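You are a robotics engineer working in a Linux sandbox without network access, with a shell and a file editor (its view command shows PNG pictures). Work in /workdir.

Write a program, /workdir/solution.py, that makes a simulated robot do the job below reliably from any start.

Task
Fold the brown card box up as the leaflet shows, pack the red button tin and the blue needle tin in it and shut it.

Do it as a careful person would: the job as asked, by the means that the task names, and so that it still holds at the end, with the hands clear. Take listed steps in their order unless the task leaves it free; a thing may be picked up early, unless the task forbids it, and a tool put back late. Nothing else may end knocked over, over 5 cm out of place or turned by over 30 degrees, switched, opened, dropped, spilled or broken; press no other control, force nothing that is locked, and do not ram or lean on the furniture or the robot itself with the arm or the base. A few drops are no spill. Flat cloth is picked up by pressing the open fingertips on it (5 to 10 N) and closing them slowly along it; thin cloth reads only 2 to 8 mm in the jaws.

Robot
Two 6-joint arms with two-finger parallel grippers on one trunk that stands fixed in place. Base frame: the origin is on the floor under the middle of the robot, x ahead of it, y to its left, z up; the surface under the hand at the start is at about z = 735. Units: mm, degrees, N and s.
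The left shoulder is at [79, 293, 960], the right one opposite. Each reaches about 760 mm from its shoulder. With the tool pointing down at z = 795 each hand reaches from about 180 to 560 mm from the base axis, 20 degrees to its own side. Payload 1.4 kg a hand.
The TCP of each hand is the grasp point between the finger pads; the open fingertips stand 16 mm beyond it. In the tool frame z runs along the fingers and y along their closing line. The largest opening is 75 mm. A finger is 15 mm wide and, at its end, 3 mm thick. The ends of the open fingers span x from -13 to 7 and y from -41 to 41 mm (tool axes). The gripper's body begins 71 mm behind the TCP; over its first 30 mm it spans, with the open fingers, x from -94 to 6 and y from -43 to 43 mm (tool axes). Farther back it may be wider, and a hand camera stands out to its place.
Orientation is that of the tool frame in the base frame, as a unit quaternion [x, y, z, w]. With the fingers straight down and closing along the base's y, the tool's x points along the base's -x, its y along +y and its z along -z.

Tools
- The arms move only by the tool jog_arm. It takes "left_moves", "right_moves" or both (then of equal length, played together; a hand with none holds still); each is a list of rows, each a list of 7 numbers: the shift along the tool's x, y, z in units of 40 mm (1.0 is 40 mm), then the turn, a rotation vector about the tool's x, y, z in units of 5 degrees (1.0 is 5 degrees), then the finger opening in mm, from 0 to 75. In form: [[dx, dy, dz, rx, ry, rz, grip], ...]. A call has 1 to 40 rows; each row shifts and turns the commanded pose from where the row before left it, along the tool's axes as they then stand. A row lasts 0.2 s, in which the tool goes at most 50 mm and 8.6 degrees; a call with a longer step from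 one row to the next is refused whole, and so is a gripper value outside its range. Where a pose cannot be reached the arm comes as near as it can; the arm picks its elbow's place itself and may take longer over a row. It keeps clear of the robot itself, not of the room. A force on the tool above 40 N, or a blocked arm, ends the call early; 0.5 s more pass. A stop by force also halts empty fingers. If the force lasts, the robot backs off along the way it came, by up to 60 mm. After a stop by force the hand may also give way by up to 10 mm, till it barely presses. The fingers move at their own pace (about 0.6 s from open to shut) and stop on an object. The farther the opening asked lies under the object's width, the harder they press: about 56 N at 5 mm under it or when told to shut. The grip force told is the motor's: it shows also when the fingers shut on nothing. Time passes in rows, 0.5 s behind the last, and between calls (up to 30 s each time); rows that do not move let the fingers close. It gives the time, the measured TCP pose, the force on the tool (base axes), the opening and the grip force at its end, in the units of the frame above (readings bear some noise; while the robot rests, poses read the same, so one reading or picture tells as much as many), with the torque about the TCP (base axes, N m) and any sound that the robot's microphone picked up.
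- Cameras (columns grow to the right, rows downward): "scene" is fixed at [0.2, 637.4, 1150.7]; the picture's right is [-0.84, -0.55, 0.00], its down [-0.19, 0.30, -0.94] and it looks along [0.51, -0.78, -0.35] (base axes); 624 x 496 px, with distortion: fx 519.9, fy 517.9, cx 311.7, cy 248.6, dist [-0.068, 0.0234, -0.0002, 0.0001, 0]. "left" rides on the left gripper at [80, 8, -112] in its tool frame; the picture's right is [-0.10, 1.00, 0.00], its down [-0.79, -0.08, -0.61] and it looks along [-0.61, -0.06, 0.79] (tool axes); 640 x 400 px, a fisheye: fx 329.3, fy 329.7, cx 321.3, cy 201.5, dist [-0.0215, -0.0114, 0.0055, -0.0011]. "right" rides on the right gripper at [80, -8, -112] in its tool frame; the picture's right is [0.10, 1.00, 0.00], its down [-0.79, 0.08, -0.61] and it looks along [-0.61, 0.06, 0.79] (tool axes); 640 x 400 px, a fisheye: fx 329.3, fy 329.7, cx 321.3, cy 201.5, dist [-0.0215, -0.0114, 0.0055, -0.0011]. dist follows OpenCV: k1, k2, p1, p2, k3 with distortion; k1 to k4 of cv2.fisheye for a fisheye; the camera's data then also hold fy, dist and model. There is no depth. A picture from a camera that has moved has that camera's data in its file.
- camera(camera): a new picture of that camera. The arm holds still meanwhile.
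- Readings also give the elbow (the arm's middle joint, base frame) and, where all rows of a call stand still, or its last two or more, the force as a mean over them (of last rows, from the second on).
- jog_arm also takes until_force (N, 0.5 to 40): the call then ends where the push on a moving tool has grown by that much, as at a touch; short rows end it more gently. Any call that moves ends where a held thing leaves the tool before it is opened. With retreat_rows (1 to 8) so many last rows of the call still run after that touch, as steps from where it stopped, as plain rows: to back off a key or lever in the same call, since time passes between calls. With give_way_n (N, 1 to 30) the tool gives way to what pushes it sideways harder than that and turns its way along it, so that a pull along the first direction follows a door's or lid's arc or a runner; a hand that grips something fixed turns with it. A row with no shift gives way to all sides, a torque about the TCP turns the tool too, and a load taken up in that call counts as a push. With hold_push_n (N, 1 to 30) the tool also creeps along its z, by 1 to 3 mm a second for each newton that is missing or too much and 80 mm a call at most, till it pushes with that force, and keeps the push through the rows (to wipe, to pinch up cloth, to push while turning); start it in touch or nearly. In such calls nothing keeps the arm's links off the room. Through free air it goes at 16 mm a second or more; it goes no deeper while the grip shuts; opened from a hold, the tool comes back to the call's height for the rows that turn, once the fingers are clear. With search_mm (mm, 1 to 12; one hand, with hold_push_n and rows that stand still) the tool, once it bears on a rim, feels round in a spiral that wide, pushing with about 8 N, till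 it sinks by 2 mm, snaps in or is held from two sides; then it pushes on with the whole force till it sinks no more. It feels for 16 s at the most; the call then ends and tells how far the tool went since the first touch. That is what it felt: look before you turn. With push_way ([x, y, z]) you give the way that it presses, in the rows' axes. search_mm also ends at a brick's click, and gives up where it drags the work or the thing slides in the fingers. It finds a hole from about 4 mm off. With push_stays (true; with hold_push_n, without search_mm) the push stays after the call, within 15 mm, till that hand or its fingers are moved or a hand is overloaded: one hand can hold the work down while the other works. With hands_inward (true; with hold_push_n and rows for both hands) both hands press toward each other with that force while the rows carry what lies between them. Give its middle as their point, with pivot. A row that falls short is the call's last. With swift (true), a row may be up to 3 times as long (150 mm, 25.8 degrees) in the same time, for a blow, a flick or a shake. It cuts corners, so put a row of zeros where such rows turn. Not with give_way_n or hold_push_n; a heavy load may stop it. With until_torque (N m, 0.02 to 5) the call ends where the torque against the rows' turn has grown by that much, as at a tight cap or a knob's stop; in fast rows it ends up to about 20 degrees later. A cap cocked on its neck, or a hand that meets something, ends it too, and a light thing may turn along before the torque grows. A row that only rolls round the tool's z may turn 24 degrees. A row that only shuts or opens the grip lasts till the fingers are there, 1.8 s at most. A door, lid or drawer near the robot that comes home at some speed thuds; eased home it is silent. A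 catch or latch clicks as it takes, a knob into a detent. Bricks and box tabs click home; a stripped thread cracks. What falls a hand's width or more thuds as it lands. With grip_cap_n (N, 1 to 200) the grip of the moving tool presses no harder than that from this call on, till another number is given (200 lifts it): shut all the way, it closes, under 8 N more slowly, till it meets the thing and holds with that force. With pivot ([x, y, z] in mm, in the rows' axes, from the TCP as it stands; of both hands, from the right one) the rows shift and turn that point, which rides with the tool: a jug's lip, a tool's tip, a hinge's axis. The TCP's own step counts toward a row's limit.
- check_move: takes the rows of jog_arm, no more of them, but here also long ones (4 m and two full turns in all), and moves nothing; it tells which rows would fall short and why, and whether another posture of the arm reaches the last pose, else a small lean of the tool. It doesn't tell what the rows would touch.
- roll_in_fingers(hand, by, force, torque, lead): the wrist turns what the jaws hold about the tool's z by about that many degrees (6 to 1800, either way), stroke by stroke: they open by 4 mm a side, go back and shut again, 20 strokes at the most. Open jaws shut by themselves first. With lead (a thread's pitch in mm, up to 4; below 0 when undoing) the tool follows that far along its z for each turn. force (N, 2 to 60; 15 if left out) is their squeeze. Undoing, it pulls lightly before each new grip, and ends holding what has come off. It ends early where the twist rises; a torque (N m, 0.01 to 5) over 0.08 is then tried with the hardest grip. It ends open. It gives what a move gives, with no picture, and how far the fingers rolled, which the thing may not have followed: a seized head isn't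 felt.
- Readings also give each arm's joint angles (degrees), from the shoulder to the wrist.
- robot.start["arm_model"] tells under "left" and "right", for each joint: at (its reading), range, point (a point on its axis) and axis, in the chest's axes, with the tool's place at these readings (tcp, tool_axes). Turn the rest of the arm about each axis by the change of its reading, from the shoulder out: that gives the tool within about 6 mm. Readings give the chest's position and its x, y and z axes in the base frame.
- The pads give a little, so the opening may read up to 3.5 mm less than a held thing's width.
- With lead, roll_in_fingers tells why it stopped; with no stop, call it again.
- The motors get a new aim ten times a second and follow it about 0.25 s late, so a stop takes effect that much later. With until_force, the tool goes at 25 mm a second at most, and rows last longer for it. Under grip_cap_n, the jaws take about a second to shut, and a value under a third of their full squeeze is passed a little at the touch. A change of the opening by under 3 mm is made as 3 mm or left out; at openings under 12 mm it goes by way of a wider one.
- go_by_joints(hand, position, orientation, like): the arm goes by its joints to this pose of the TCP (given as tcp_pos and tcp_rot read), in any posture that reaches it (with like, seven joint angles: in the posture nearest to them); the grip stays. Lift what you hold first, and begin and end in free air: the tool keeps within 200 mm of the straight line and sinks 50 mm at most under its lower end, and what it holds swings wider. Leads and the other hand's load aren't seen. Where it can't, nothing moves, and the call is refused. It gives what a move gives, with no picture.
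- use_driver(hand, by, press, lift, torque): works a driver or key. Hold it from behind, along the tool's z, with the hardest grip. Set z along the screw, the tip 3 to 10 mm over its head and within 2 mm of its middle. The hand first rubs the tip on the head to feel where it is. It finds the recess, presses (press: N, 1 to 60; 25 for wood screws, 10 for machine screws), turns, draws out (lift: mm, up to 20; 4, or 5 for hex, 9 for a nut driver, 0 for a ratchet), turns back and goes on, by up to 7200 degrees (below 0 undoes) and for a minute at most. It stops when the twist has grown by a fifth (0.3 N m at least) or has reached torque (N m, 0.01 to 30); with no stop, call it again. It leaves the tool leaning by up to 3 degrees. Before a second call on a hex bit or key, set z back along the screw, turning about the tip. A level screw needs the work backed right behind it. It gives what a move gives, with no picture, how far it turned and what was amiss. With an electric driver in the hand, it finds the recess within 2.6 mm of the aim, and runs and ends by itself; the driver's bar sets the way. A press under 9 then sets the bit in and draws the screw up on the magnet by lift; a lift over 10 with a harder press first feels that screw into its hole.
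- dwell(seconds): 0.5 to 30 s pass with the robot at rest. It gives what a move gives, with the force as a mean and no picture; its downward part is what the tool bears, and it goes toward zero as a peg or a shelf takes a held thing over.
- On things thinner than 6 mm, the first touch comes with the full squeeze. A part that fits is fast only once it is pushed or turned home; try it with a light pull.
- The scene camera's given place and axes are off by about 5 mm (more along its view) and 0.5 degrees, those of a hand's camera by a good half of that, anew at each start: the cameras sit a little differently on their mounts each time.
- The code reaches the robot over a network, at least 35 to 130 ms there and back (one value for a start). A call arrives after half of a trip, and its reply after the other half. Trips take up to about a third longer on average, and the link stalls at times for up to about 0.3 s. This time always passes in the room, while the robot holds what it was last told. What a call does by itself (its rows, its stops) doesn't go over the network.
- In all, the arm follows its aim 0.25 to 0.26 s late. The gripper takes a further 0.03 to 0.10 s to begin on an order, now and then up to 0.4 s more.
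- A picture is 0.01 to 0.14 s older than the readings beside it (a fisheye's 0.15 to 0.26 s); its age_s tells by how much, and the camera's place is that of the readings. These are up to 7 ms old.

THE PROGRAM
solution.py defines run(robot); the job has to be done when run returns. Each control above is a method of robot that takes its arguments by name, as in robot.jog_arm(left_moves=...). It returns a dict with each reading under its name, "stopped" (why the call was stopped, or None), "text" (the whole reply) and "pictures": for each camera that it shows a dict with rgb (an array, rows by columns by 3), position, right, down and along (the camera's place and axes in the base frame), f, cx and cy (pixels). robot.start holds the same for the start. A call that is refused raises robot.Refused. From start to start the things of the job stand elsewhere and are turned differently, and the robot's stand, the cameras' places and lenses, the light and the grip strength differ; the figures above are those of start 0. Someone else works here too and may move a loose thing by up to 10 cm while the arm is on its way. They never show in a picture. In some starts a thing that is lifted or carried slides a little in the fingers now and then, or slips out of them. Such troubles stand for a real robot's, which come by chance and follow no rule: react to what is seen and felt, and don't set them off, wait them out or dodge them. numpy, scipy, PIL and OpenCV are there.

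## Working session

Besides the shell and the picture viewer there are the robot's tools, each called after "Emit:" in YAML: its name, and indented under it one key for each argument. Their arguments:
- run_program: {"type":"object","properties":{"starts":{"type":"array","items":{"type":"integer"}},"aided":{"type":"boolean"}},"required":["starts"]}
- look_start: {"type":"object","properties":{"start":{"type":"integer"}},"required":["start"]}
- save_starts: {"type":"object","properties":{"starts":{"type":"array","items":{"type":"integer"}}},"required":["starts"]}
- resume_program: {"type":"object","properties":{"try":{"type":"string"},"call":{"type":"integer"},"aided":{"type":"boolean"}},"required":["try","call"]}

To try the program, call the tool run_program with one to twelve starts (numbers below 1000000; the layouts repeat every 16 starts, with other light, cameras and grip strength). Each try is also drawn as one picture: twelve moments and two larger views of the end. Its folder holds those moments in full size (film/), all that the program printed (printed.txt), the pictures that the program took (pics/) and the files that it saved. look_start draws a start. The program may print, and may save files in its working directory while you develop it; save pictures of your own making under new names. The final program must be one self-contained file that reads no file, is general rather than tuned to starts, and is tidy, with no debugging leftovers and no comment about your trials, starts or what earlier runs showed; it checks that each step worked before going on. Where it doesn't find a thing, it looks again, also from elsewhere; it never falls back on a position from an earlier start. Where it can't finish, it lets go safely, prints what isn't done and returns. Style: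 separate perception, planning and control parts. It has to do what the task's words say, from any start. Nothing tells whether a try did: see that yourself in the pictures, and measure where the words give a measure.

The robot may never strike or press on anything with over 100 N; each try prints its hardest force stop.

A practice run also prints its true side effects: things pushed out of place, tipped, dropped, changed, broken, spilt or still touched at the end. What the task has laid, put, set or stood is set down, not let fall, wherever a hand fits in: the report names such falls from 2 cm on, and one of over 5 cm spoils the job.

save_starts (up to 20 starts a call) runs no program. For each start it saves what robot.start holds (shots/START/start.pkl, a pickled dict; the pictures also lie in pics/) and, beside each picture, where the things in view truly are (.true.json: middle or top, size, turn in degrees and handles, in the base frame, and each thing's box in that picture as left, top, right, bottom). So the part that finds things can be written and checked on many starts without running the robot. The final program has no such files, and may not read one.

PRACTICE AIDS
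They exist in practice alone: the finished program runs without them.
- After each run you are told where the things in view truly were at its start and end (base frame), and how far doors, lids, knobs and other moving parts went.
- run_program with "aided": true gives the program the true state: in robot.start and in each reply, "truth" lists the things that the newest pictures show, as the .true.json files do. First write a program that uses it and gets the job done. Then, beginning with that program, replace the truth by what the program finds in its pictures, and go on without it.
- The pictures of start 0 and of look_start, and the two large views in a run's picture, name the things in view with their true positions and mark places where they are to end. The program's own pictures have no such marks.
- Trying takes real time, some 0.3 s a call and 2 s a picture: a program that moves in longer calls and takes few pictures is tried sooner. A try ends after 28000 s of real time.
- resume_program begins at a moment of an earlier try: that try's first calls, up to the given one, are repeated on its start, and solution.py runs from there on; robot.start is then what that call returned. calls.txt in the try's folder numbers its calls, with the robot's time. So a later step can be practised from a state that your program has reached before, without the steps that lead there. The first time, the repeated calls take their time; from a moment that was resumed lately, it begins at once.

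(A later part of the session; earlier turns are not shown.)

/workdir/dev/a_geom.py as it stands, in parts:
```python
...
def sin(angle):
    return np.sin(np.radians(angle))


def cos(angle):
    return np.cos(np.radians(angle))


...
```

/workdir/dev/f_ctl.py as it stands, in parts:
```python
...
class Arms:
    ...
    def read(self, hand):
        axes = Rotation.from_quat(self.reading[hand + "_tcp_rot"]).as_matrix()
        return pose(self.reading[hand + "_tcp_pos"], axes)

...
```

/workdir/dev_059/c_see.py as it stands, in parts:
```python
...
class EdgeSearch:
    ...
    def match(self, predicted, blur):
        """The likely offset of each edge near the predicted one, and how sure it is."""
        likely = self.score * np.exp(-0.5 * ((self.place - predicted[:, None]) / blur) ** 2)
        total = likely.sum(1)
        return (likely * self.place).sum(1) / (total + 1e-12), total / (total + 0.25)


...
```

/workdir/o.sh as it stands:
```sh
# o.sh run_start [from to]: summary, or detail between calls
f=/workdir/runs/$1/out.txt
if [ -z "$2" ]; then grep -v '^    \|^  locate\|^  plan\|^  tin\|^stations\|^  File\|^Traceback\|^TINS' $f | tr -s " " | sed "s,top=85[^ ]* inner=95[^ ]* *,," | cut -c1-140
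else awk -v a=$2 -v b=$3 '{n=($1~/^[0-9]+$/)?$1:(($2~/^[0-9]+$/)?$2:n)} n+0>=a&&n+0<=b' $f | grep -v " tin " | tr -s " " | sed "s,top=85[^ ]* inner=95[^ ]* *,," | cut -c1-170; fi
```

Emit:
run_program:
  starts: [18,30,24,20,25,27]
  aided: true

```text
start 18: the program ran to its end; ended at 1087 s after 637 calls; force stops 0; side effects: none; picture: runs/061_start18/film.png
truly, at the start (base frame, mm): brown card box middle [399.0, 91.0, 736.0], turned -87.0 degrees; red button tin middle [358.0, 321.0, 744.0], turned -97.0 degrees; brown card box inside top [400.0, 91.0, 738.0], turned -87.0 degrees; blue needle tin middle [367.0, -118.0, 744.0], turned -61.0 degrees; brown card box left front ear middle [292.0, 187.0, 736.0], turned to -0.0 degrees (shut 90.0, open 0.0); brown card box right front ear middle [301.0, -15.0, 736.0], turned to -0.0 degrees (shut 90.0, open 0.0); brown card box right side middle [403.0, -10.0, 736.0], turned to -0.0 degrees (shut 90.0, open 0.0); brown card box left side middle [394.0, 192.0, 736.0], turned to -0.0 degrees (shut 90.0, open 0.0); brown card box front wall middle [297.0, 86.0, 736.0], turned to -0.0 degrees (shut 90.0, open 0.0); brown card box wall top middle [270.0, 85.0, 736.0], turned to -0.0 degrees (shut 90.0, open 0.0); brown card box inner wall middle [242.0, 84.0, 736.0], turned to 0.0 degrees (shut 90.0, open 0.0); brown card box right back ear middle [504.0, -6.0, 736.0], turned to 0.0 degrees (shut 90.0, open 0.0); brown card box left back ear middle [495.0, 196.0, 736.0], turned to 0.0 degrees (shut 90.0, open 0.0); brown card box back wall middle [500.0, 95.0, 736.0], turned to -0.0 degrees (shut 90.0, open 0.0); brown card box right lid wing middle [603.0, 9.0, 736.0], turned to 0.0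 degrees (shut 90.0, open 0.0); brown card box left lid wing middle [595.0, 191.0, 736.0], turned to 0.0 degrees (shut 90.0, open 0.0)
truly, at the end (base frame, mm): brown card box middle [415.0, 66.0, 736.0], turned -156.0 degrees; brown card box wall top middle [386.0, 133.0, 786.0], turned to 88.6 degrees (shut 90.0, open 0.0); brown card box lid flap middle [389.0, 125.0, 766.0], turned to 87.1 degrees (shut 90.0, open 0.0); brown card box front wall middle [384.0, 136.0, 761.0], turned to 89.4 degrees (shut 90.0, open 0.0); brown card box inner wall middle [387.0, 129.0, 761.0], turned to 90.6 degrees (shut 90.0, open 0.0); brown card box lid middle [418.0, 59.0, 785.0], turned to 92.5 degrees (shut 90.0, open 0.0); brown card box right back ear middle [400.0, -21.0, 761.0], turned to 89.7 degrees (shut 90.0, open 0.0); brown card box right lid wing middle [351.0, 33.0, 767.0], turned to 89.0 degrees (shut 90.0, open 0.0); brown card box back wall middle [447.0, -5.0, 761.0], turned to 87.4 degrees (shut 90.0, open 0.0); brown card box right side middle [346.0, 35.0, 761.0], turned to 90.2 degrees (shut 90.0, open 0.0); brown card box left side middle [485.0, 96.0, 761.0], turned to 90.6 degrees (shut 90.0, open 0.0)
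truly, parts that move: brown card box left front ear turns from 90 (shut) to 0 (open) degrees: -0 at the start, -75.2 to 144.5 on the way, 89.6 at the end; brown card box right front ear turns from 90 (shut) to 0 (open) degrees: -0 at the start, -73.8 to 144.5 on the way, 89.6 at the end; brown card box right side turns from 90 (shut) to 0 (open) degrees: -0 at the start, -0 to 159.4 on the way, 90.2 at the end; brown card box left side turns from 90 (shut) to 0 (open) degrees: -0 at the start, -0 to 159.8 on the way, 90.6 at the end; brown card box front wall turns from 90 (shut) to 0 (open) degrees: -0 at the start, -0 to 90.6 on the way, 89.4 at the end; brown card box wall top turns from 90 (shut) to 0 (open) degrees: -0 at the start, -0.2 to 97.4 on the way, 88.6 at the end; brown card box inner wall turns from 90 (shut) to 0 (open) degrees: 0 at the start, -0.2 to 110.2 on the way, 90.6 at the end; brown card box right back ear turns from 90 (shut) to 0 (open) degrees: 0 at the start, -73.8 to 158.6 on the way, 89.7 at the end

start 30: the program ran to its end; ended at 978 s after 609 calls; force stops 0; side effects: none; picture: runs/061_start30/film.png
truly, at the start (base frame, mm): brown card box middle [400.0, -67.0, 736.0], turned -121.0 degrees; red button tin middle [341.0, 190.0, 744.0], turned -90.0 degrees; brown card box inside top [401.0, -68.0, 738.0], turned -121.0 degrees; blue needle tin middle [346.0, -268.0, 744.0], turned -83.0 degrees; brown card box left front ear middle [364.0, 72.0, 736.0], turned to -0.0 degrees (shut 90.0, open 0.0); brown card box right side middle [348.0, -154.0, 736.0], turned to -0.0 degrees (shut 90.0, open 0.0); brown card box right back ear middle [434.0, -206.0, 736.0], turned to 0.0 degrees (shut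 90.0, open 0.0); brown card box inner wall middle [266.0, 13.0, 736.0], turned to 0.0 degrees (shut 90.0, open 0.0); brown card box wall top middle [289.0, -1.0, 736.0], turned to -0.0 degrees (shut 90.0, open 0.0); brown card box front wall middle [313.0, -15.0, 736.0], turned to -0.0 degrees (shut 90.0, open 0.0); brown card box left side middle [452.0, 19.0, 736.0], turned to -0.0 degrees (shut 90.0, open 0.0); brown card box right front ear middle [260.0, -101.0, 736.0], turned to -0.0 degrees (shut 90.0, open 0.0); brown card box back wall middle [487.0, -120.0, 736.0], turned to -0.0 degrees (shut 90.0, open 0.0); brown card box right lid wing middle [525.0, -248.0, 736.0], turned to 0.0 degrees (shut 90.0, open 0.0); brown card box lid middle [569.0, -169.0, 736.0], turned to 0.0 degrees (shut 90.0, open 0.0); brown card box left back ear middle [538.0, -33.0, 736.0], turned to 0.0 degrees (shut 90.0, open 0.0)
truly, at the end (base frame, mm): brown card box middle [411.0, 37.0, 736.0], turned -161.0 degrees; brown card box wall top middle [387.0, 106.0, 786.0], turned to 88.0 degrees (shut 90.0, open 0.0); brown card box lid flap middle [390.0, 98.0, 765.0], turned to 87.0 degrees (shut 90.0, open 0.0); brown card box front wall middle [386.0, 109.0, 761.0], turned to 89.4 degrees (shut 90.0, open 0.0); brown card box inner wall middle [388.0, 103.0, 762.0], turned to 91.2 degrees (shut 90.0, open 0.0); brown card box lid middle [414.0, 30.0, 785.0], turned to 92.6 degrees (shut 90.0, open 0.0); brown card box right back ear middle [389.0, -49.0, 761.0], turned to 89.4 degrees (shut 90.0, open 0.0); brown card box right lid wing middle [345.0, 9.0, 767.0], turned to 89.8 degrees (shut 90.0, open 0.0); brown card box back wall middle [437.0, -37.0, 761.0], turned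 to 87.4 degrees (shut 90.0, open 0.0); brown card box right side middle [339.0, 12.0, 761.0], turned to 90.1 degrees (shut 90.0, open 0.0); brown card box left side middle [483.0, 62.0, 761.0], turned to 90.1 degrees (shut 90.0, open 0.0); small orange t-shirt middle [551.0, 518.0, 766.0], its own corners (two of the hem, then the upper outer ends) [[519.0, 507.0, 744.0], [545.0, 500.0, 736.0], [609.0, 432.0, 736.0], [524.0, 618.0, 737.0]], the middle of its top edge [595.0, 535.0, 737.0], 21% lying open
truly, parts that move: brown card box left front ear turns from 90 (shut) to 0 (open) degrees: -0 at the start, -68.3 to 146.1 on the way, 89.6 at the end; brown card box right side turns from 90 (shut) to 0 (open) degrees: -0 at the start, -0 to 160.5 on the way, 90.1 at the end; brown card box right back ear turns from 90 (shut) to 0 (open) degrees: 0 at the start, -77.3 to 158.4 on the way, 89.4 at the end; brown card box inner wall turns from 90 (shut) to 0 (open) degrees: 0 at the start, -1 to 108.8 on the way, 91.2 at the end; brown card box wall top turns from 90 (shut) to 0 (open) degrees: -0 at the start, -1.3 to 90.4 on the way, 88 at the end; brown card box front wall turns from 90 (shut) to 0 (open) degrees: -0 at the start, -0 to 90.6 on the way, 89.4 at the end; brown card box left side turns from 90 (shut) to 0 (open) degrees: -0 at the start, -0 to 157.7 on the way, 90.1 at the end; brown card box right front ear turns from 90 (shut) to 0 (open) degrees: -0 at the start, -77.3 to 150 on the way, 89.6 at the end

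start 24: the program ran to its end; ended at 991 s after 582 calls; force stops 0; side effects: none; picture: runs/061_start24/film.png
truly, at the start (base frame, mm): brown card box middle [396.0, -109.0, 736.0], turned -110.0 degrees; red button tin middle [364.0, 161.0, 744.0], turned -72.0 degrees; brown card box inside top [397.0, -110.0, 738.0], turned -110.0 degrees; blue needle tin middle [359.0, -352.0, 744.0], turned -121.0 degrees; brown card box left front ear middle [334.0, 21.0, 736.0], turned to -0.0 degrees (shut 90.0, open 0.0); brown card box inner wall middle [248.0, -56.0, 736.0], turned to 0.0 degrees (shut 90.0, open 0.0); brown card box wall top middle [274.0, -65.0, 736.0], turned to -0.0 degrees (shut 90.0, open 0.0); brown card box front wall middle [300.0, -74.0, 736.0], turned to -0.0 degrees (shut 90.0, open 0.0); brown card box right side middle [361.0, -204.0, 736.0], turned to -0.0 degrees (shut 90.0, open 0.0); brown card box right front ear middle [265.0, -169.0, 736.0], turned to -0.0 degrees (shut 90.0, open 0.0); brown card box left side middle [430.0, -14.0, 736.0], turned to -0.0 degrees (shut 90.0, open 0.0); brown card box right back ear middle [456.0, -238.0, 736.0], turned to 0.0 degrees (shut 90.0, open 0.0); brown card box back wall middle [491.0, -144.0, 736.0], turned to -0.0 degrees (shut 90.0, open 0.0); brown card box left back ear middle [525.0, -48.0, 736.0], turned to 0.0 degrees (shut 90.0, open 0.0); brown card box right lid wing middle [553.0, -263.0, 736.0], turned to 0.0 degrees (shut 90.0, open 0.0); brown card box lid middle [581.0, -176.0, 736.0], turned to 0.0 degrees (shut 90.0, open 0.0)
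truly, at the end (base frame, mm): brown card box middle [418.0, 36.0, 736.0], turned -160.0 degrees; brown card box wall top middle [394.0, 105.0, 786.0], turned to 88.2 degrees (shut 90.0, open 0.0); brown card box lid flap middle [396.0, 97.0, 765.0], turned to 86.6 degrees (shut 90.0, open 0.0); brown card box front wall middle [393.0, 108.0, 761.0], turned to 89.4 degrees (shut 90.0, open 0.0); brown card box inner wall middle [395.0, 101.0, 762.0], turned to 91.3 degrees (shut 90.0, open 0.0); brown card box lid middle [421.0, 29.0, 785.0], turned to 92.6 degrees (shut 90.0, open 0.0); brown card box right back ear middle [397.0, -50.0, 761.0], turned to 89.4 degrees (shut 90.0, open 0.0); brown card box right lid wing middle [352.0, 8.0, 767.0], turned to 89.0 degrees (shut 90.0, open 0.0); brown card box right side middle [346.0, 10.0, 761.0], turned to 89.5 degrees (shut 90.0, open 0.0); brown card box back wall middle [444.0, -38.0, 761.0], turned to 87.4 degrees (shut 90.0, open 0.0); brown card box left side middle [490.0, 61.0, 761.0], turned to 89.9 degrees (shut 90.0, open 0.0); small orange t-shirt middle [551.0, 468.0, 766.0], its own corners (two of the hem, then the upper outer ends) [[519.0, 457.0, 744.0], [545.0, 450.0, 736.0], [609.0, 382.0, 736.0], [524.0, 568.0, 737.0]], the middle of its top edge [595.0, 485.0, 737.0], 21% lying open
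truly, parts that move: brown card box left front ear turns from 90 (shut) to 0 (open) degrees: -0 at the start, -71.1 to 147.2 on the way, 89.6 at the end; brown card box inner wall turns from 90 (shut) to 0 (open) degrees: 0 at the start, -1 to 102.3 on the way, 91.3 at the end; brown card box wall top turns from 90 (shut) to 0 (open) degrees: -0 at the start, -1.3 to 88.2 on the way, 88.2 at the end; brown card box front wall turns from 90 (shut) to 0 (open) degrees: -0 at the start, -0 to 90.5 on the way, 89.4 at the end; brown card box right side turns from 90 (shut) to 0 (open) degrees: -0 at the start, -0 to 160.6 on the way, 89.5 at the end; brown card box right front ear turns from 90 (shut) to 0 (open) degrees: -0 at the start, -77.7 to 147.2 on the way, 89.6 at the end; brown card box left side turns from 90 (shut) to 0 (open) degrees: -0 at the start, -0 to 158.5 on the way, 89.9 at the end; brown card box right back ear turns from 90 (shut) to 0 (open) degrees: 0 at the start, -77.7 to 160 on the way, 89.4 at the end

start 20: the program ran to its end; ended at 1082 s after 649 calls; force stops 0; side effects: none; picture: runs/061_start20/film.png
truly, at the start (base frame, mm): brown card box middle [455.0, -79.0, 736.0], turned -103.0 degrees; red button tin middle [413.0, 127.0, 744.0], turned -103.0 degrees; brown card box inside top [456.0, -80.0, 738.0], turned -103.0 degrees; blue needle tin middle [439.0, -339.0, 744.0], turned -79.0 degrees; small orange t-shirt middle [601.0, 468.0, 766.0], its own corners (two of the hem, then the upper outer ends) [[569.0, 457.0, 744.0], [595.0, 450.0, 736.0], [659.0, 382.0, 736.0], [574.0, 568.0, 737.0]], the middle of its top edge [645.0, 485.0, 737.0], 21% lying open; small folded t-shirt middle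 [408.0, 727.0, 766.0], turned -89.0 degrees; small folded t-shirt middle [407.0, 730.0, 745.0], turned -91.0 degrees
truly, at the end (base frame, mm): brown card box middle [427.0, 26.0, 736.0], turned -160.0 degrees; brown card box wall top middle [401.0, 95.0, 786.0], turned to 88.1 degrees (shut 90.0, open 0.0); brown card box lid flap middle [404.0, 88.0, 765.0], turned to 87.0 degrees (shut 90.0, open 0.0); brown card box front wall middle [400.0, 98.0, 761.0], turned to 89.4 degrees (shut 90.0, open 0.0); brown card box inner wall middle [402.0, 92.0, 762.0], turned to 91.1 degrees (shut 90.0, open 0.0); brown card box lid middle [429.0, 20.0, 785.0], turned to 92.6 degrees (shut 90.0, open 0.0); brown card box right back ear middle [406.0, -59.0, 761.0], turned to 89.6 degrees (shut 90.0, open 0.0); brown card box right lid wing middle [360.0, -3.0, 767.0], turned to 88.9 degrees (shut 90.0, open 0.0); brown card box right side middle [355.0, 0.0, 761.0], turned to 90.0 degrees (shut 90.0, open 0.0); brown card box back wall middle [454.0, -46.0, 761.0], turned to 87.4 degrees (shut 90.0, open 0.0); brown card box left side middle [498.0, 53.0, 761.0], turned to 90.1 degrees (shut 90.0, open 0.0); small orange t-shirt middle [601.0, 468.0, 766.0], its own corners (two of the hem, then the upper outer ends) [[569.0, 457.0, 744.0], [595.0, 450.0, 736.0], [659.0, 382.0, 736.0], [574.0, 568.0, 737.0]], the middle of its top edge [645.0, 485.0, 737.0], 21% lying open
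truly, parts that move: brown card box right front ear turns from 90 (shut) to 0 (open) degrees: -0 at the start, -75.4 to 147 on the way, 89.6 at the end; brown card box right side turns from 90 (shut) to 0 (open) degrees: -0 at the start, -0 to 159.9 on the way, 90 at the end; brown card box front wall turns from 90 (shut) to 0 (open) degrees: -0 at the start, -0 to 90.6 on the way, 89.4 at the end; brown card box wall top turns from 90 (shut) to 0 (open) degrees: -0 at the start, -1.4 to 88.3 on the way, 88.1 at the end; brown card box inner wall turns from 90 (shut) to 0 (open) degrees: 0 at the start, -1 to 111.2 on the way, 91.1 at the end; brown card box right back ear turns from 90 (shut) to 0 (open) degrees: 0 at the start, -75.3 to 158.8 on the way, 89.6 at the end; brown card box left front ear turns from 90 (shut) to 0 (open) degrees: -0 at the start, -68.8 to 146.5 on the way, 89.6 at the end; brown card box back wall turns from 90 (shut) to 0 (open) degrees: -0 at the start, -0.7 to 90.6 on the way, 87.4 at the end

start 25: the program ran to its end; ended at 1001 s after 601 calls; force stops 0; side effects: none; picture: runs/061_start25/film.png
truly, at the start (base frame, mm): brown card box middle [343.0, -89.0, 736.0], turned -82.0 degrees; red button tin middle [312.0, 124.0, 744.0], turned -109.0 degrees; brown card box inside top [344.0, -89.0, 738.0], turned -82.0 degrees; blue needle tin middle [298.0, -319.0, 744.0], turned -74.0 degrees; brown card box left front ear middle [227.0, -3.0, 736.0], turned to -0.0 degrees (shut 90.0, open 0.0); brown card box left side middle [329.0, 11.0, 736.0], turned to -0.0 degrees (shut 90.0, open 0.0); brown card box front wall middle [242.0, -103.0, 736.0], turned to -0.0 degrees (shut 90.0, open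 0.0); brown card box right front ear middle [255.0, -203.0, 736.0], turned to -0.0 degrees (shut 90.0, open 0.0); brown card box right side middle [356.0, -189.0, 736.0], turned to -0.0 degrees (shut 90.0, open 0.0); brown card box wall top middle [215.0, -107.0, 736.0], turned to -0.0 degrees (shut 90.0, open 0.0); brown card box inner wall middle [187.0, -110.0, 736.0], turned to 0.0 degrees (shut 90.0, open 0.0); brown card box left back ear middle [428.0, 25.0, 736.0], turned to 0.0 degrees (shut 90.0, open 0.0); brown card box right back ear middle [456.0, -175.0, 736.0], turned to 0.0 degrees (shut 90.0, open 0.0); brown card box back wall middle [443.0, -75.0, 736.0], turned to -0.0 degrees (shut 90.0, open 0.0); brown card box left lid wing middle [529.0, 28.0, 736.0], turned to 0.0 degrees (shut 90.0, open 0.0); brown card box lid middle [538.0, -62.0, 736.0], turned to 0.0 degrees (shut 90.0, open 0.0)
truly, at the end (base frame, mm): brown card box middle [398.0, 56.0, 736.0], turned -157.0 degrees; brown card box wall top middle [369.0, 123.0, 786.0], turned to 88.1 degrees (shut 90.0, open 0.0); brown card box lid flap middle [372.0, 116.0, 765.0], turned to 87.1 degrees (shut 90.0, open 0.0); brown card box front wall middle [368.0, 126.0, 761.0], turned to 89.4 degrees (shut 90.0, open 0.0); brown card box inner wall middle [370.0, 120.0, 762.0], turned to 91.1 degrees (shut 90.0, open 0.0); brown card box lid middle [401.0, 49.0, 785.0], turned to 92.6 degrees (shut 90.0, open 0.0); brown card box right back ear middle [382.0, -31.0, 761.0], turned to 89.4 degrees (shut 90.0, open 0.0); brown card box right lid wing middle [333.0, 24.0, 767.0], turned to 89.4 degrees (shut 90.0, open 0.0); brown card box back wall middle [428.0, -16.0, 761.0], turned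 to 87.4 degrees (shut 90.0, open 0.0); brown card box right side middle [327.0, 26.0, 761.0], turned to 90.2 degrees (shut 90.0, open 0.0); brown card box left side middle [468.0, 86.0, 761.0], turned to 90.0 degrees (shut 90.0, open 0.0); brown card box left back ear middle [472.0, 7.0, 761.0], turned to 89.4 degrees (shut 90.0, open 0.0); small orange t-shirt middle [501.0, 468.0, 766.0], its own corners (two of the hem, then the upper outer ends) [[469.0, 457.0, 744.0], [495.0, 450.0, 736.0], [559.0, 382.0, 736.0], [474.0, 568.0, 737.0]], the middle of its top edge [545.0, 485.0, 737.0], 21% lying open; card box leaflet middle [768.0, -95.0, 868.0], turned -96.0 degrees
truly, parts that move: brown card box left front ear turns from 90 (shut) to 0 (open) degrees: -0 at the start, -77.5 to 147.1 on the way, 89.6 at the end; brown card box left side turns from 90 (shut) to 0 (open) degrees: -0 at the start, -0 to 160.5 on the way, 90 at the end; brown card box front wall turns from 90 (shut) to 0 (open) degrees: -0 at the start, -0 to 90.6 on the way, 89.4 at the end; brown card box right front ear turns from 90 (shut) to 0 (open) degrees: -0 at the start, -77.4 to 146.5 on the way, 89.6 at the end; brown card box right side turns from 90 (shut) to 0 (open) degrees: -0 at the start, -0 to 160.5 on the way, 90.2 at the end; brown card box wall top turns from 90 (shut) to 0 (open) degrees: -0 at the start, -1.6 to 97.4 on the way, 88.1 at the end; brown card box inner wall turns from 90 (shut) to 0 (open) degrees: 0 at the start, -1.3 to 111.7 on the way, 91.1 at the end; brown card box left back ear turns from 90 (shut) to 0 (open) degrees: 0 at the start, -77.4 to 165 on the way, 89.4 at the end

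start 27: the program ran to its end; ended at 1016 s after 656 calls; force stops 0; side effects: none; picture: runs/061_start27/film.png
truly, at the start (base frame, mm): brown card box middle [392.0, -56.0, 736.0], turned -57.0 degrees; red button tin middle [370.0, 209.0, 744.0], turned -119.0 degrees; brown card box inside top [393.0, -55.0, 738.0], turned -57.0 degrees; blue needle tin middle [372.0, -290.0, 744.0], turned -107.0 degrees; brown card box wall top middle [283.0, -126.0, 736.0], turned to -0.0 degrees (shut 90.0, open 0.0); brown card box inner wall middle [260.0, -141.0, 736.0], turned to 0.0 degrees (shut 90.0, open 0.0); brown card box front wall middle [307.0, -111.0, 736.0], turned to -0.0 degrees (shut 90.0, open 0.0); brown card box right front ear middle [360.0, -196.0, 736.0], turned to -0.0 degrees (shut 90.0, open 0.0); brown card box left front ear middle [251.0, -26.0, 736.0], turned to -0.0 degrees (shut 90.0, open 0.0); brown card box right side middle [447.0, -141.0, 736.0], turned to -0.0 degrees (shut 90.0, open 0.0); brown card box left side middle [337.0, 29.0, 736.0], turned to -0.0 degrees (shut 90.0, open 0.0); small orange t-shirt middle [551.0, 518.0, 766.0], its own corners (two of the hem, then the upper outer ends) [[519.0, 507.0, 744.0], [545.0, 500.0, 736.0], [609.0, 432.0, 736.0], [524.0, 618.0, 737.0]], the middle of its top edge [595.0, 535.0, 737.0], 21% lying open; brown card box back wall middle [477.0, -1.0, 736.0], turned to -0.0 degrees (shut 90.0, open 0.0); brown card box right back ear middle [531.0, -86.0, 736.0], turned to 0.0 degrees (shut 90.0, open 0.0); brown card box left back ear middle [422.0, 83.0, 736.0], turned to 0.0 degrees (shut 90.0, open 0.0); small folded t-shirt middle [358.0, 777.0, 766.0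], turned -89.0 degrees
truly, at the end (base frame, mm): brown card box middle [412.0, 47.0, 736.0], turned -159.0 degrees; brown card box wall top middle [386.0, 116.0, 786.0], turned to 88.1 degrees (shut 90.0, open 0.0); brown card box lid flap middle [388.0, 108.0, 765.0], turned to 87.0 degrees (shut 90.0, open 0.0); brown card box front wall middle [384.0, 119.0, 761.0], turned to 89.4 degrees (shut 90.0, open 0.0); brown card box inner wall middle [387.0, 112.0, 762.0], turned to 91.0 degrees (shut 90.0, open 0.0); brown card box right back ear middle [392.0, -39.0, 761.0], turned to 89.4 degrees (shut 90.0, open 0.0); brown card box lid middle [414.0, 40.0, 785.0], turned to 92.6 degrees (shut 90.0, open 0.0); brown card box back wall middle [439.0, -26.0, 761.0], turned to 87.4 degrees (shut 90.0, open 0.0); brown card box right lid wing middle [346.0, 18.0, 767.0], turned to 89.1 degrees (shut 90.0, open 0.0); brown card box right side middle [340.0, 20.0, 761.0], turned to 90.2 degrees (shut 90.0, open 0.0); brown card box left side middle [483.0, 74.0, 761.0], turned to 90.3 degrees (shut 90.0, open 0.0); small orange t-shirt middle [551.0, 518.0, 766.0], its own corners (two of the hem, then the upper outer ends) [[519.0, 507.0, 744.0], [545.0, 500.0, 736.0], [609.0, 432.0, 736.0], [524.0, 618.0, 737.0]], the middle of its top edge [595.0, 535.0, 737.0], 21% lying open
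truly, parts that move: brown card box wall top turns from 90 (shut) to 0 (open) degrees: -0 at the start, -0 to 97.3 on the way, 88.1 at the end; brown card box inner wall turns from 90 (shut) to 0 (open) degrees: 0 at the start, 0 to 109.9 on the way, 91 at the end; brown card box front wall turns from 90 (shut) to 0 (open) degrees: -0 at the start, -0 to 90.6 on the way, 89.4 at the end; brown card box right front ear turns from 90 (shut) to 0 (open) degrees: -0 at the start, -70 to 149 on the way, 89.6 at the end; brown card box left front ear turns from 90 (shut) to 0 (open) degrees: -0 at the start, -77.5 to 145.5 on the way, 89.6 at the end; brown card box right side turns from 90 (shut) to 0 (open) degrees: -0 at the start, -0 to 158.2 on the way, 90.2 at the end; brown card box left side turns from 90 (shut) to 0 (open) degrees: -0 at the start, -0 to 160.5 on the way, 90.3 at the end; brown card box back wall turns from 90 (shut) to 0 (open) degrees: -0 at the start, -1.2 to 90.6 on the way, 87.4 at the end
```

```bash
cd /workdir; cp -r dev dev_061; for s in 18 30 24 20 25 27; do echo == $s; sh o.sh 061_start$s | grep -v '^LOOK\|haul\|carry\|click\|DONE' | cut -c1-135 | awk '/NO/{c++; if(c>4) next} {print}'; done
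```

```text
== 18
 NO 360 left hand would fall short: row 2, 3, 4, 5, 6, 7, 8, 9, 10, 11, 12 (row 2: the arm would meet the robot's body; short by 22.0 m
folding up the back wall: the box is not where it was
real 1555 cpu 166 checks 105
== 30
 NO 351 left hand would fall short: row 2, 3, 4, 5, 6, 7, 8, 9, 10, 11, 12 (row 2: the arm would meet the robot's body; short by 73.0 m
real 1471 cpu 146 checks 96
== 24
 NO 324 left hand would fall short: row 2, 3, 4, 5, 6, 7, 8, 9, 10, 11, 12 (row 2: the arm would meet the robot's body; short by 37.0 m
real 1434 cpu 141 checks 92
== 20
 NO 341 left hand would fall short: row 2, 3, 4, 5, 6, 7, 8, 9, 10, 11, 12 (row 2: the arm would meet the robot's body; short by 23.0 m
real 1588 cpu 160 checks 103
== 25
 NO 343 left hand would fall short: row 2, 3, 4, 5, 6, 7, 8, 9, 10, 11, 12 (row 2: the arm would meet the robot's body; short by 32.0 m
real 1471 cpu 146 checks 96
== 27
putting the blue tin aside: the blue tin is not in the jaws
 NO 398 left hand would fall short: row 2, 3, 4, 5, 6, 7, 8, 9, 10, 11, 12 (row 2: the arm would meet the robot's body; short by 41.0 m
real 1490 cpu 150 checks 106
```

View /workdir/runs/061_start27/film.png

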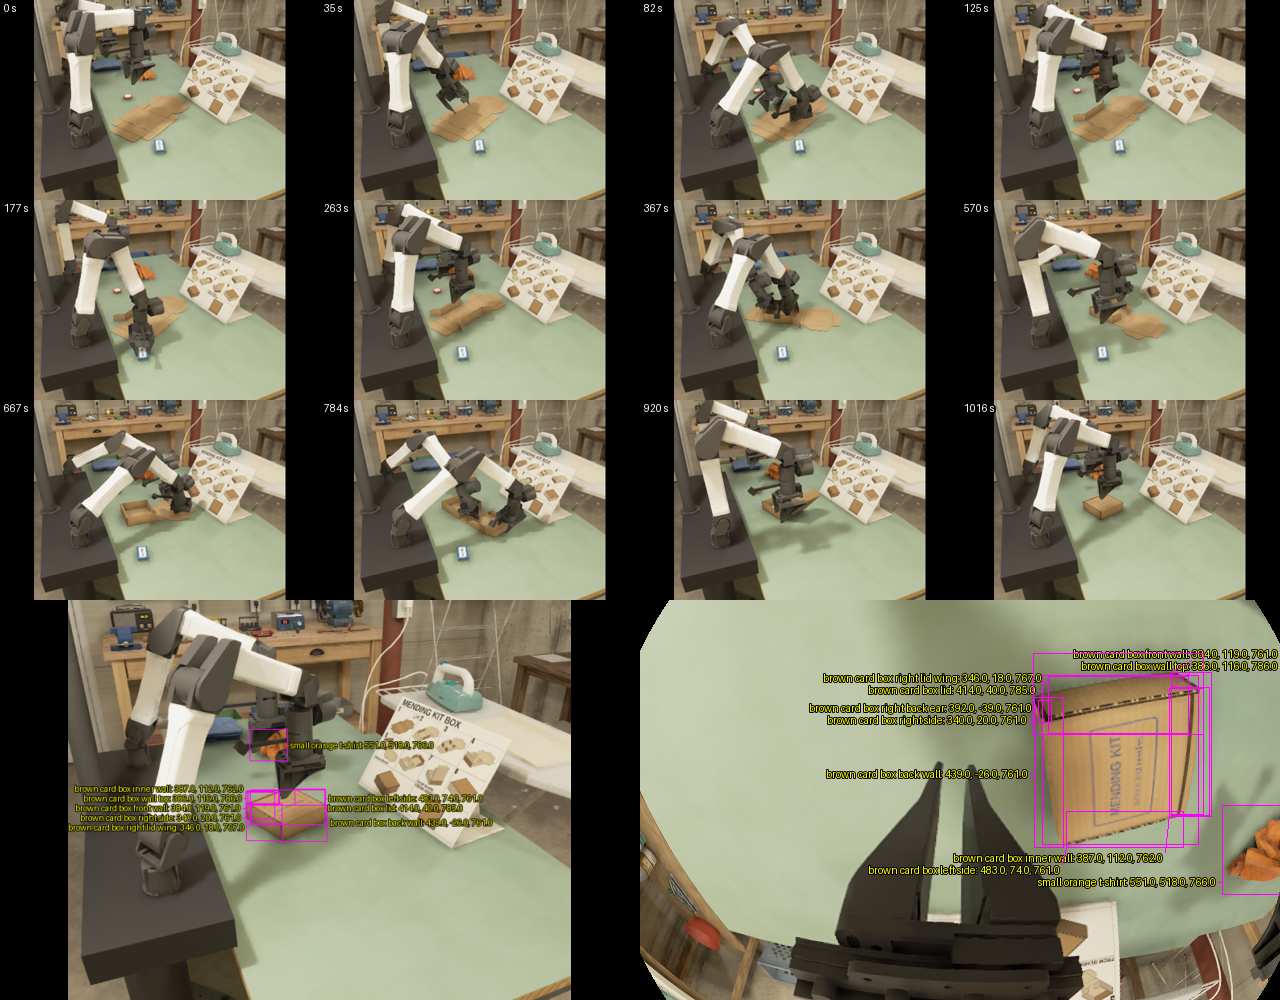

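```bash
cd /workdir && ls; ls *.png /tmp/*.png 2>/dev/null | head -40; sed -n 1,95p dev/c_see.py; cat dev/b_box.py
```

```text
dev
dev_047
dev_059
dev_061
dev_old
ed.py
fin.sh
mk.sh
o.sh
out.sh
pics
runs
shots
solution.py
start0
tools_geo.py
v
/tmp/l1.png
CAMERA_MOUNT = {
    "left": pose((81.7, 9.2, -110.8), Rotation.from_matrix(
        [[-0.0959, -0.7866, -0.6099], [0.9954, -0.0758, -0.0587], [0, -0.6128, 0.7903]]).as_matrix()),
    "right": pose((79.9, -9.3, -110.9), Rotation.from_matrix(
        [[0.0993, -0.7866, -0.6094], [0.9951, 0.0787, 0.0605], [0, -0.6124, 0.7905]]).as_matrix()),
}


def hand_solids(opening):
    """Corner points of convex solids that cover the gripper, in tool axes."""
    finger = vec((4, 0, 16), (-5, 0, 16), (4, 3, 16), (-5, 3, 16), (7, 0, -62), (-62, 0, -62),
                 (7, 32, -62), (-40, 32, -62))
    solids = [(finger + opening / 2 * EY) * (1, s, 1) for s in (1, -1)]
    reach = max(43, opening / 2 + 32)
    solids.append(vec(*[(x, y, z) for x in (7, -94) for y in (-reach, reach) for z in (-62, -75)]))
    solids.append(vec(*[(x, y, z) for x in (7, -94) for y in (-45, 45) for z in (-75, -230)]))
    return solids


class EdgeMarks:
    """Points along the cut edges and the creases of the blank."""

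    def __init__(self, spacing=5.0):
        rows = []
        for index, (name, panel) in enumerate(PANELS.items()):
            corners = panel.outline
            area = cv2.contourArea(corners.astype(np.float32), True)
            edges = [(a, b, np.sign(area), k == 0) for k, (a, b) in enumerate(zip(corners, np.roll(corners, -1, 0)))]
            if name == "floor":
                edges = []
                for s in (1, -1):
                    slot = vec((-71.7, 20.5), (-67, 20.5), (-67, 60), (-71.7, 60)) * (1, s)
                    edges += [(a, b, -s, False) for a, b in zip(slot, np.roll(slot, -1, 0))]
            children = [child for child in PANELS.values() if child.parent == name]
            for a, b, side, crease in edges:
                along = unit(b - a)
                count = max(1, round(np.linalg.norm(b - a) / spacing))
                for share in (np.arange(count) + 0.5) / count:
                    point = np.append(a + share * (b - a), 0)
                    if not any(abs((point - c.pivot) @ c.outward) < 0.1 for c in children):
                        rows.append([index, crease, *point, *along, 0, side * along[1], -side * along[0], 0])
        rows = np.array(rows)
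        self.panel, self.crease = rows[:, 0].astype(int), rows[:, 1] > 0
        self.point, self.along, self.outward = rows[:, 2:5], rows[:, 5:8], rows[:, 8:11]


MARKS = EdgeMarks()


def stacked_frames(folds):
    return np.array(list(panel_frames(folds).values()))


def carry(frames, points, shift=1.0):
    return np.einsum("nij,nj->ni", frames[:, :3, :3], points) + shift * frames[:, :3, 3]


def hidden_by_card(frames, eye, points, margin=2.0):
    """Which points lie behind some panel, seen from the eye."""
    hidden = np.zeros(len(points), bool)
    for frame, panel in zip(frames, PANELS.values()):
        a, b = apply(inverse(frame), eye), apply(inverse(frame), points)
        crosses = (a[2] * b[:, 2] < 0) & (np.abs(b[:, 2]) > 0.3)
        hit = a + (b - a) * (a[2] / np.where(crosses, a[2] - b[:, 2], 1))[:, None]
        low, high = panel.outline.min(0) - margin, panel.outline.max(0) + margin
        hidden |= crosses & (hit[:, :2] > low).all(1) & (hit[:, :2] < high).all(1)
    return hidden


def sample(image, pixels):
    flat = np.asarray(pixels, np.float32).reshape(len(pixels), -1, 2)
    values = cv2.remap(image, flat[..., 0], flat[..., 1], cv2.INTER_LINEAR)
    return values.reshape(np.shape(pixels)[:-1] + image.shape[2:])


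def tint(rgb):
    """Two log ratios of the colour channels, free of brightness."""
    logs = np.log(np.asarray(rgb, np.float32).clip(0) + 4)
    return np.stack([logs[..., 0] - logs[..., 1], logs[..., 1] - logs[..., 2]], -1)


def clear_mask(view, solids, grow=5):
    """Ones where the picture shows the room; the solids are in the camera's frame."""
    height, width = view.rgb.shape[:2]
    blocked = np.ones((height, width), np.uint8)
    blocked[1:-1, 1:-1] = 0
    if view.fisheye:
        rows, columns = np.indices(blocked.shape)
        blocked[np.hypot(columns - view.centre[0], rows - view.centre[1]) > view.focal[0]] = 1
    for solid in solids:
        between = np.linspace(solid[:, None], solid[None], 5).reshape(-1, 3)
        between = between[between[:, 2] > 0.3 * np.linalg.norm(between, axis=1)]
        if len(between) > 2:
            pixels = view.project(np.eye(4), between).astype(np.int32)
            cv2.fillConvexPoly(blocked, cv2.convexHull(pixels), 1)
# ---------------------------------------------------------------------------
# Model of the box. Its frame lies in the middle of the floor panel, with x
# toward the lid, y toward the left side and z up.
# ---------------------------------------------------------------------------

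TABLE_Z = 735.0
CARD = 3.0
HALF = 76.5
WALL = 49.0
TABS = 2
EAR_X = 73.2
LID_X = HALF + WALL
FLAP_X = 268.5
WING_Y = 71.4
TOP_X, INNER_X = -125.7, -132.7


class Panel:
    """A flat piece of the blank; its first edge is the crease to its parent."""

    def __init__(self, parent, outline):
        self.parent = parent
        self.outline = np.array(outline, float)
        corners = np.pad(self.outline, ((0, 0), (0, 1)))
        self.rim = np.linspace(corners, np.roll(corners, -1, 0), 5, axis=1).reshape(-1, 3)
        a, b = self.outline[:2]
        self.pivot = np.append((a + b) / 2, 0)
        self.outward = np.append(unit([b[1] - a[1], a[0] - b[0]]), 0)
        if self.outward[:2] @ (self.outline.mean(0) - a) < 0:
            self.outward *= -1
        self.axis = np.cross(self.outward, EZ)


def make_panels():
    def both_halves(half):
        return [(half[0][0], -half[0][1])] + half + [(x, -y) for x, y in half[:0:-1]]

    panels = {
        "floor": Panel(None, both_halves([(-HALF, HALF), (HALF, HALF)])),
        "front": Panel("floor", both_halves([(-HALF, 76.0), (TOP_X, 76.0)])),
        "top": Panel("front", both_halves([(TOP_X, 73.5), (INNER_X, 73.5)])),
        "inner": Panel("top", both_halves([(INNER_X, 73.5), (-177.8, 70.5), (-177.8, 59), (-180.7, 56.5),
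                                           (-180.7, 25), (-177.8, 22.5)])),
        "back": Panel("floor", both_halves([(HALF, 76.0), (LID_X, 76.0)])),
        "lid": Panel("back", both_halves([(LID_X, WING_Y), (FLAP_X, WING_Y)])),
        "flap": Panel("lid", both_halves([(FLAP_X, 67), (306, 55)])),
    }
    for hand, s in SIGN.items():
        outlines = {
            "side": ("floor", [(-EAR_X, HALF), (EAR_X, HALF), (EAR_X, 125.5), (-EAR_X, 125.5)]),
            "front ear": (hand + " side", [(-EAR_X, 79.3), (-EAR_X, 123.5), (-112, 123.5), (-132, 113.4),
                                           (-132, 79.3)]),
            "back ear": (hand + " side", [(EAR_X, 79.3), (EAR_X, 123.5), (109, 123.5), (127.5, 113.6),
                                          (127.5, 79.3)]),
            "wing": ("lid", [(131, WING_Y), (259.5, WING_Y), (243.5, 112.4), (175, 112.4), (155, 101.8), (141, 91),
                             (133, 80)]),
        }
        for name, (parent, outline) in outlines.items():
            panels[f"{hand} {name}"] = Panel(parent, [(x, s * y) for x, y in outline])
    return panels


PANELS = make_panels()
LOCKED = {"front": 90, "top": 85, "inner": 95,
          **{f"{hand} {name}": 90 for hand in HANDS for name in ("side", "front ear")}}


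def is_locked(folds):
    """The rolled-over front wall holds the front ears and the sides."""
    return folds["front"] > 76 and folds["top"] + folds["inner"] > 140


def is_shut(folds, gape):
    return folds["back"] > 80 and folds["back"] + folds["lid"] > 180 - gape


def panel_frames(folds):
    """For each panel, the motion from its flat place to its folded place."""
    frames = {"floor": np.eye(4)}
    for name, panel in PANELS.items():
        if panel.parent:
            frames[name] = frames[panel.parent] @ about(panel.pivot, folds.get(name, 0.0) * panel.axis)
    return frames


def panel_solids(folds):
    """The corners of each panel's two faces."""
    return [apply(frame, [(x, y, z) for z in (-CARD / 2, CARD / 2) for x, y in PANELS[name].outline])
            for name, frame in panel_frames(folds).items()]


class Tin:
    """A tin's shape, about the middle of its bottom; the jaws take it across its y axis."""

    def __init__(self, outline, height, turns):
        self.solid = vec(*[(x, y, z) for z in (0, height) for x, y in outline])
        self.width, self.height = 2 * self.solid[:, 1].max(), height
        self.radius = np.linalg.norm(outline, axis=1).max()
        self.turns = turns  # the turns about the upright that leave it the same


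TINS = {"blue": Tin([(40, 22), (-40, 22), (-40, -22), (40, -22)], 18, (0, 180)),
        "red": Tin([(27 * cos(a), 27 * sin(a)) for a in range(0, 360, 15)], 19, range(0, 360, 15))}


# ---------------------------------------------------------------------------
# Perception
# ---------------------------------------------------------------------------


class View:
    """A picture with its lens, and the camera's pose as the robot reads it."""

    def __init__(self, picture):
        self.rgb = np.asarray(picture["rgb"])
        self.smooth = cv2.blur(self.rgb, (3, 3))
        self.fisheye = picture.get("model") == "fisheye"
        self.dist = np.append(picture.get("dist", []), np.zeros(5))[:5]
        self.focal = vec(picture["f"], picture.get("fy", picture["f"]))
        self.centre = vec(picture["cx"], picture["cy"])
        axes = np.column_stack([picture["right"], picture["down"], picture["along"]])
        self.read_pose = pose(picture["position"], Rotation.from_matrix(axes).as_matrix())

    def project(self, camera, points):
        """Pixels of points, for a camera pose given in the points' frame."""
        p = (np.asarray(points, float) - camera[:3, 3]) @ camera[:3, :3]
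        k = self.dist
        radius = np.maximum(np.hypot(p[..., 0], p[..., 1]), 1e-9)
        angle = np.minimum(np.arctan2(radius, p[..., 2]), 1.5)
        if self.fisheye:
            a2 = angle * angle
            size = angle * (1 + a2 * (k[0] + a2 * (k[1] + a2 * (k[2] + a2 * k[3]))))
        else:
            a2 = np.tan(angle) ** 2
            size = np.tan(angle) * (1 + a2 * (k[0] + a2 * (k[1] + a2 * k[4])))
            size = np.where(angle > 0.9, 9.0, size)
        return self.centre + self.focal * p[..., :2] * (size / radius)[..., None]
```

```bash
cd /workdir && ls v | tr '\n' ' '; ls runs/061_start27/film; python3 - <<'E'
import cv2,glob
f=sorted(glob.glob('/workdir/runs/061_start27/film/*.png'))[0];im=cv2.imread(f);print(f,im.shape)
E
```

```text
a.png all.png b.png leaf0.png 00_0s.png
01_35s.png
02_82s.png
03_125s.png
04_177s.png
05_263s.png
06_367s.png
07_570s.png
08_667s.png
09_784s.png
10_920s.png
11_1016s.png
/workdir/runs/061_start27/film/00_0s.png (400, 640, 3)
```

View /workdir/v/leaf0.png

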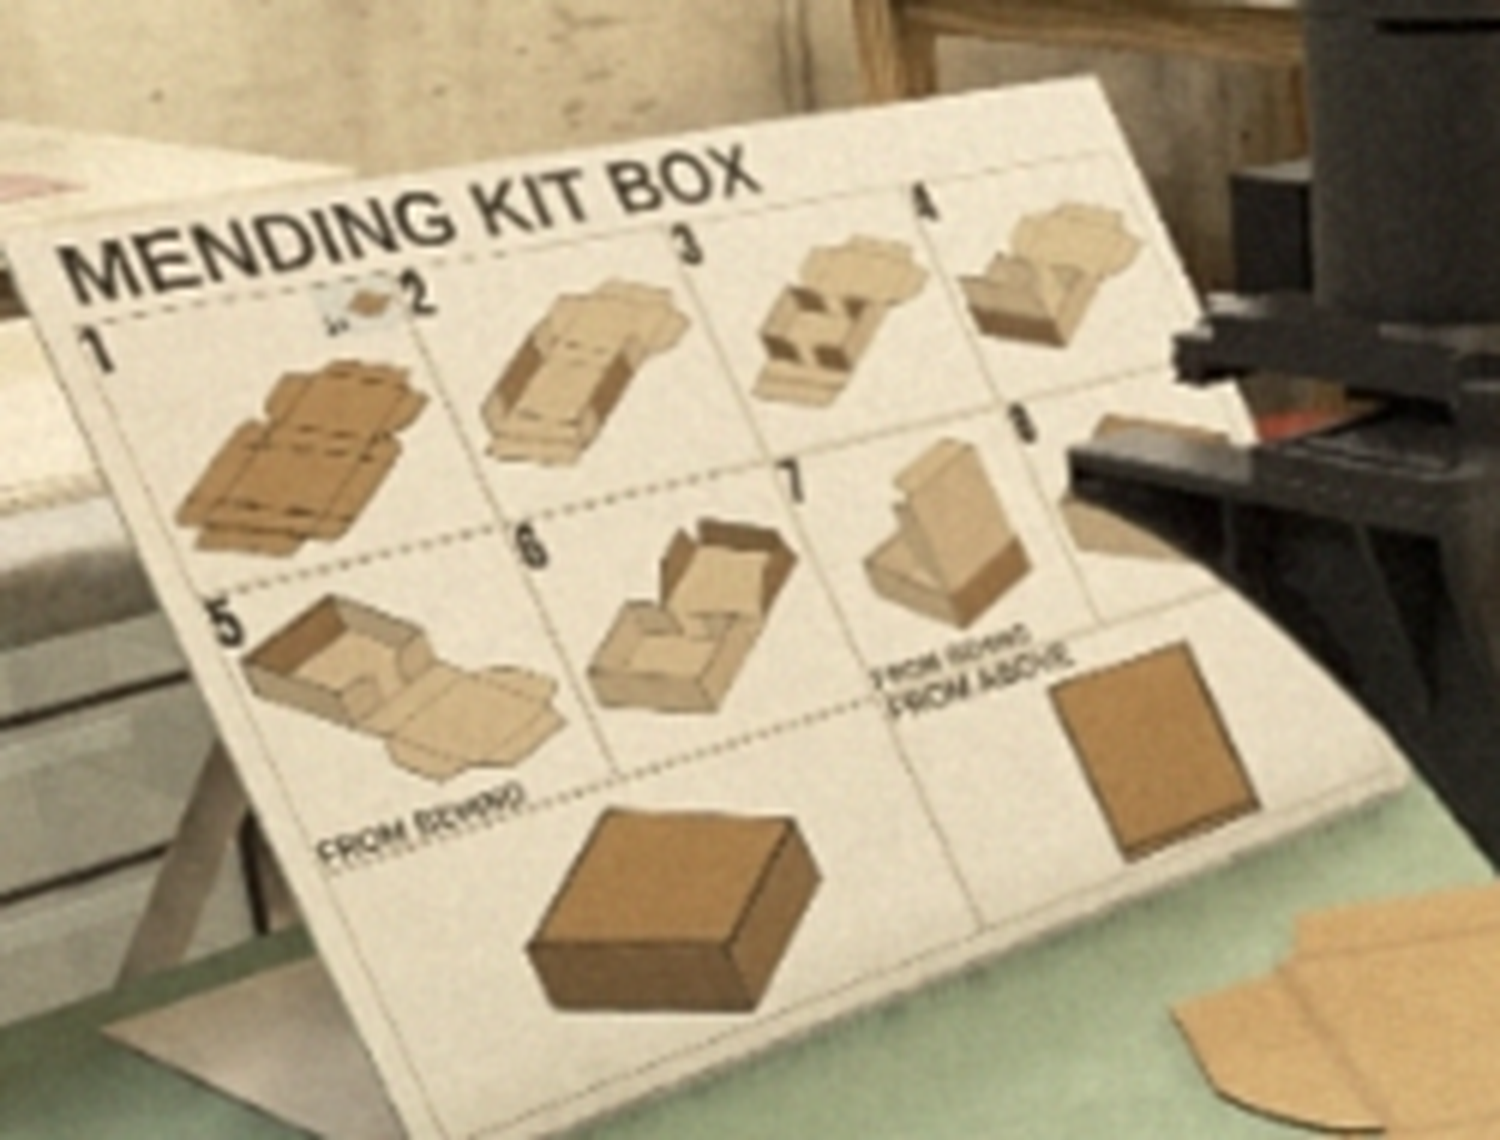

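```bash
cd /workdir && cat > /tmp/s2.py <<'E'
import re,glob,sys,numpy as np
for d in sorted(sum((glob.glob(f'/workdir/runs/{a}_start*') for a in sys.argv[1:]),[])):
    L=open(d+'/out.txt').read().split('\n')
    k=[i for i,l in enumerate(L) if l.startswith('TINS')]
    if 'DONE' not in L or not k: continue
    T={}
    for l in L[:k[-1]]:
        m=re.search(r'^LOOK.*<(\S+) (\S+) y(\S+)>',l)
        if m: b=np.array(m.groups(),float)
        m=re.match(r'  tin \d+ (\w+) .*\(\[(.*)\], (\S+), (\S+)\)',l)
        if m: T[m[1]]=(np.array(m[2].split(','),float),float(m[3]))
    a=np.radians(b[2]);R=np.array([[np.cos(a),-np.sin(a)],[np.sin(a),np.cos(a)]])
    print(d[-11:],*[f'{n} {np.round((p[:2]-b[:2])@R)} z{p[2]:.0f} yaw {(y+90-b[2]+90)%180-90:.0f};' for n,(p,y) in T.items()])
E
cp /tmp/s2.py dev/tins.py; python3 /tmp/s2.py 056 059 061
```

```text
056_start17 blue [  0. -31.] z747 yaw 89; red [-2. 36.] z747 yaw 87;
056_start22 blue [ -0. -30.] z747 yaw 89; red [-4. 32.] z747 yaw 78;
056_start28 blue [ -1. -32.] z747 yaw -90; red [-0. 35.] z747 yaw 86;
056_start31 blue [ -2. -34.] z747 yaw -89; red [-5. 35.] z747 yaw -65;
059_start16 blue [  2. -31.] z747 yaw -90; red [-1. 35.] z747 yaw -77;
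059_start19 blue [ -1. -31.] z747 yaw 89; red [-0. 27.] z747 yaw 19;
059_start21 blue [ -1. -33.] z747 yaw -90; red [-2. 36.] z747 yaw 6;
059_start23 blue [ -5. -34.] z747 yaw -90; red [-1. 33.] z747 yaw 88;
059_start26 blue [  2. -28.] z747 yaw 89; red [-4. 35.] z747 yaw 89;
061_start18 blue [  1. -31.] z747 yaw -90; red [-5. 32.] z747 yaw 71;
061_start20 blue [ -3. -31.] z747 yaw -90; red [-2. 33.] z747 yaw 69;
061_start24 blue [ -2. -31.] z747 yaw -90; red [-2. 34.] z747 yaw 62;
061_start25 blue [  0. -30.] z747 yaw -90; red [-1. 35.] z747 yaw 19;
061_start27 blue [ -4. -31.] z747 yaw -90; red [-2. 31.] z747 yaw 76;
061_start30 blue [  3. -31.] z747 yaw -90; red [-2. 36.] z747 yaw 11;
```

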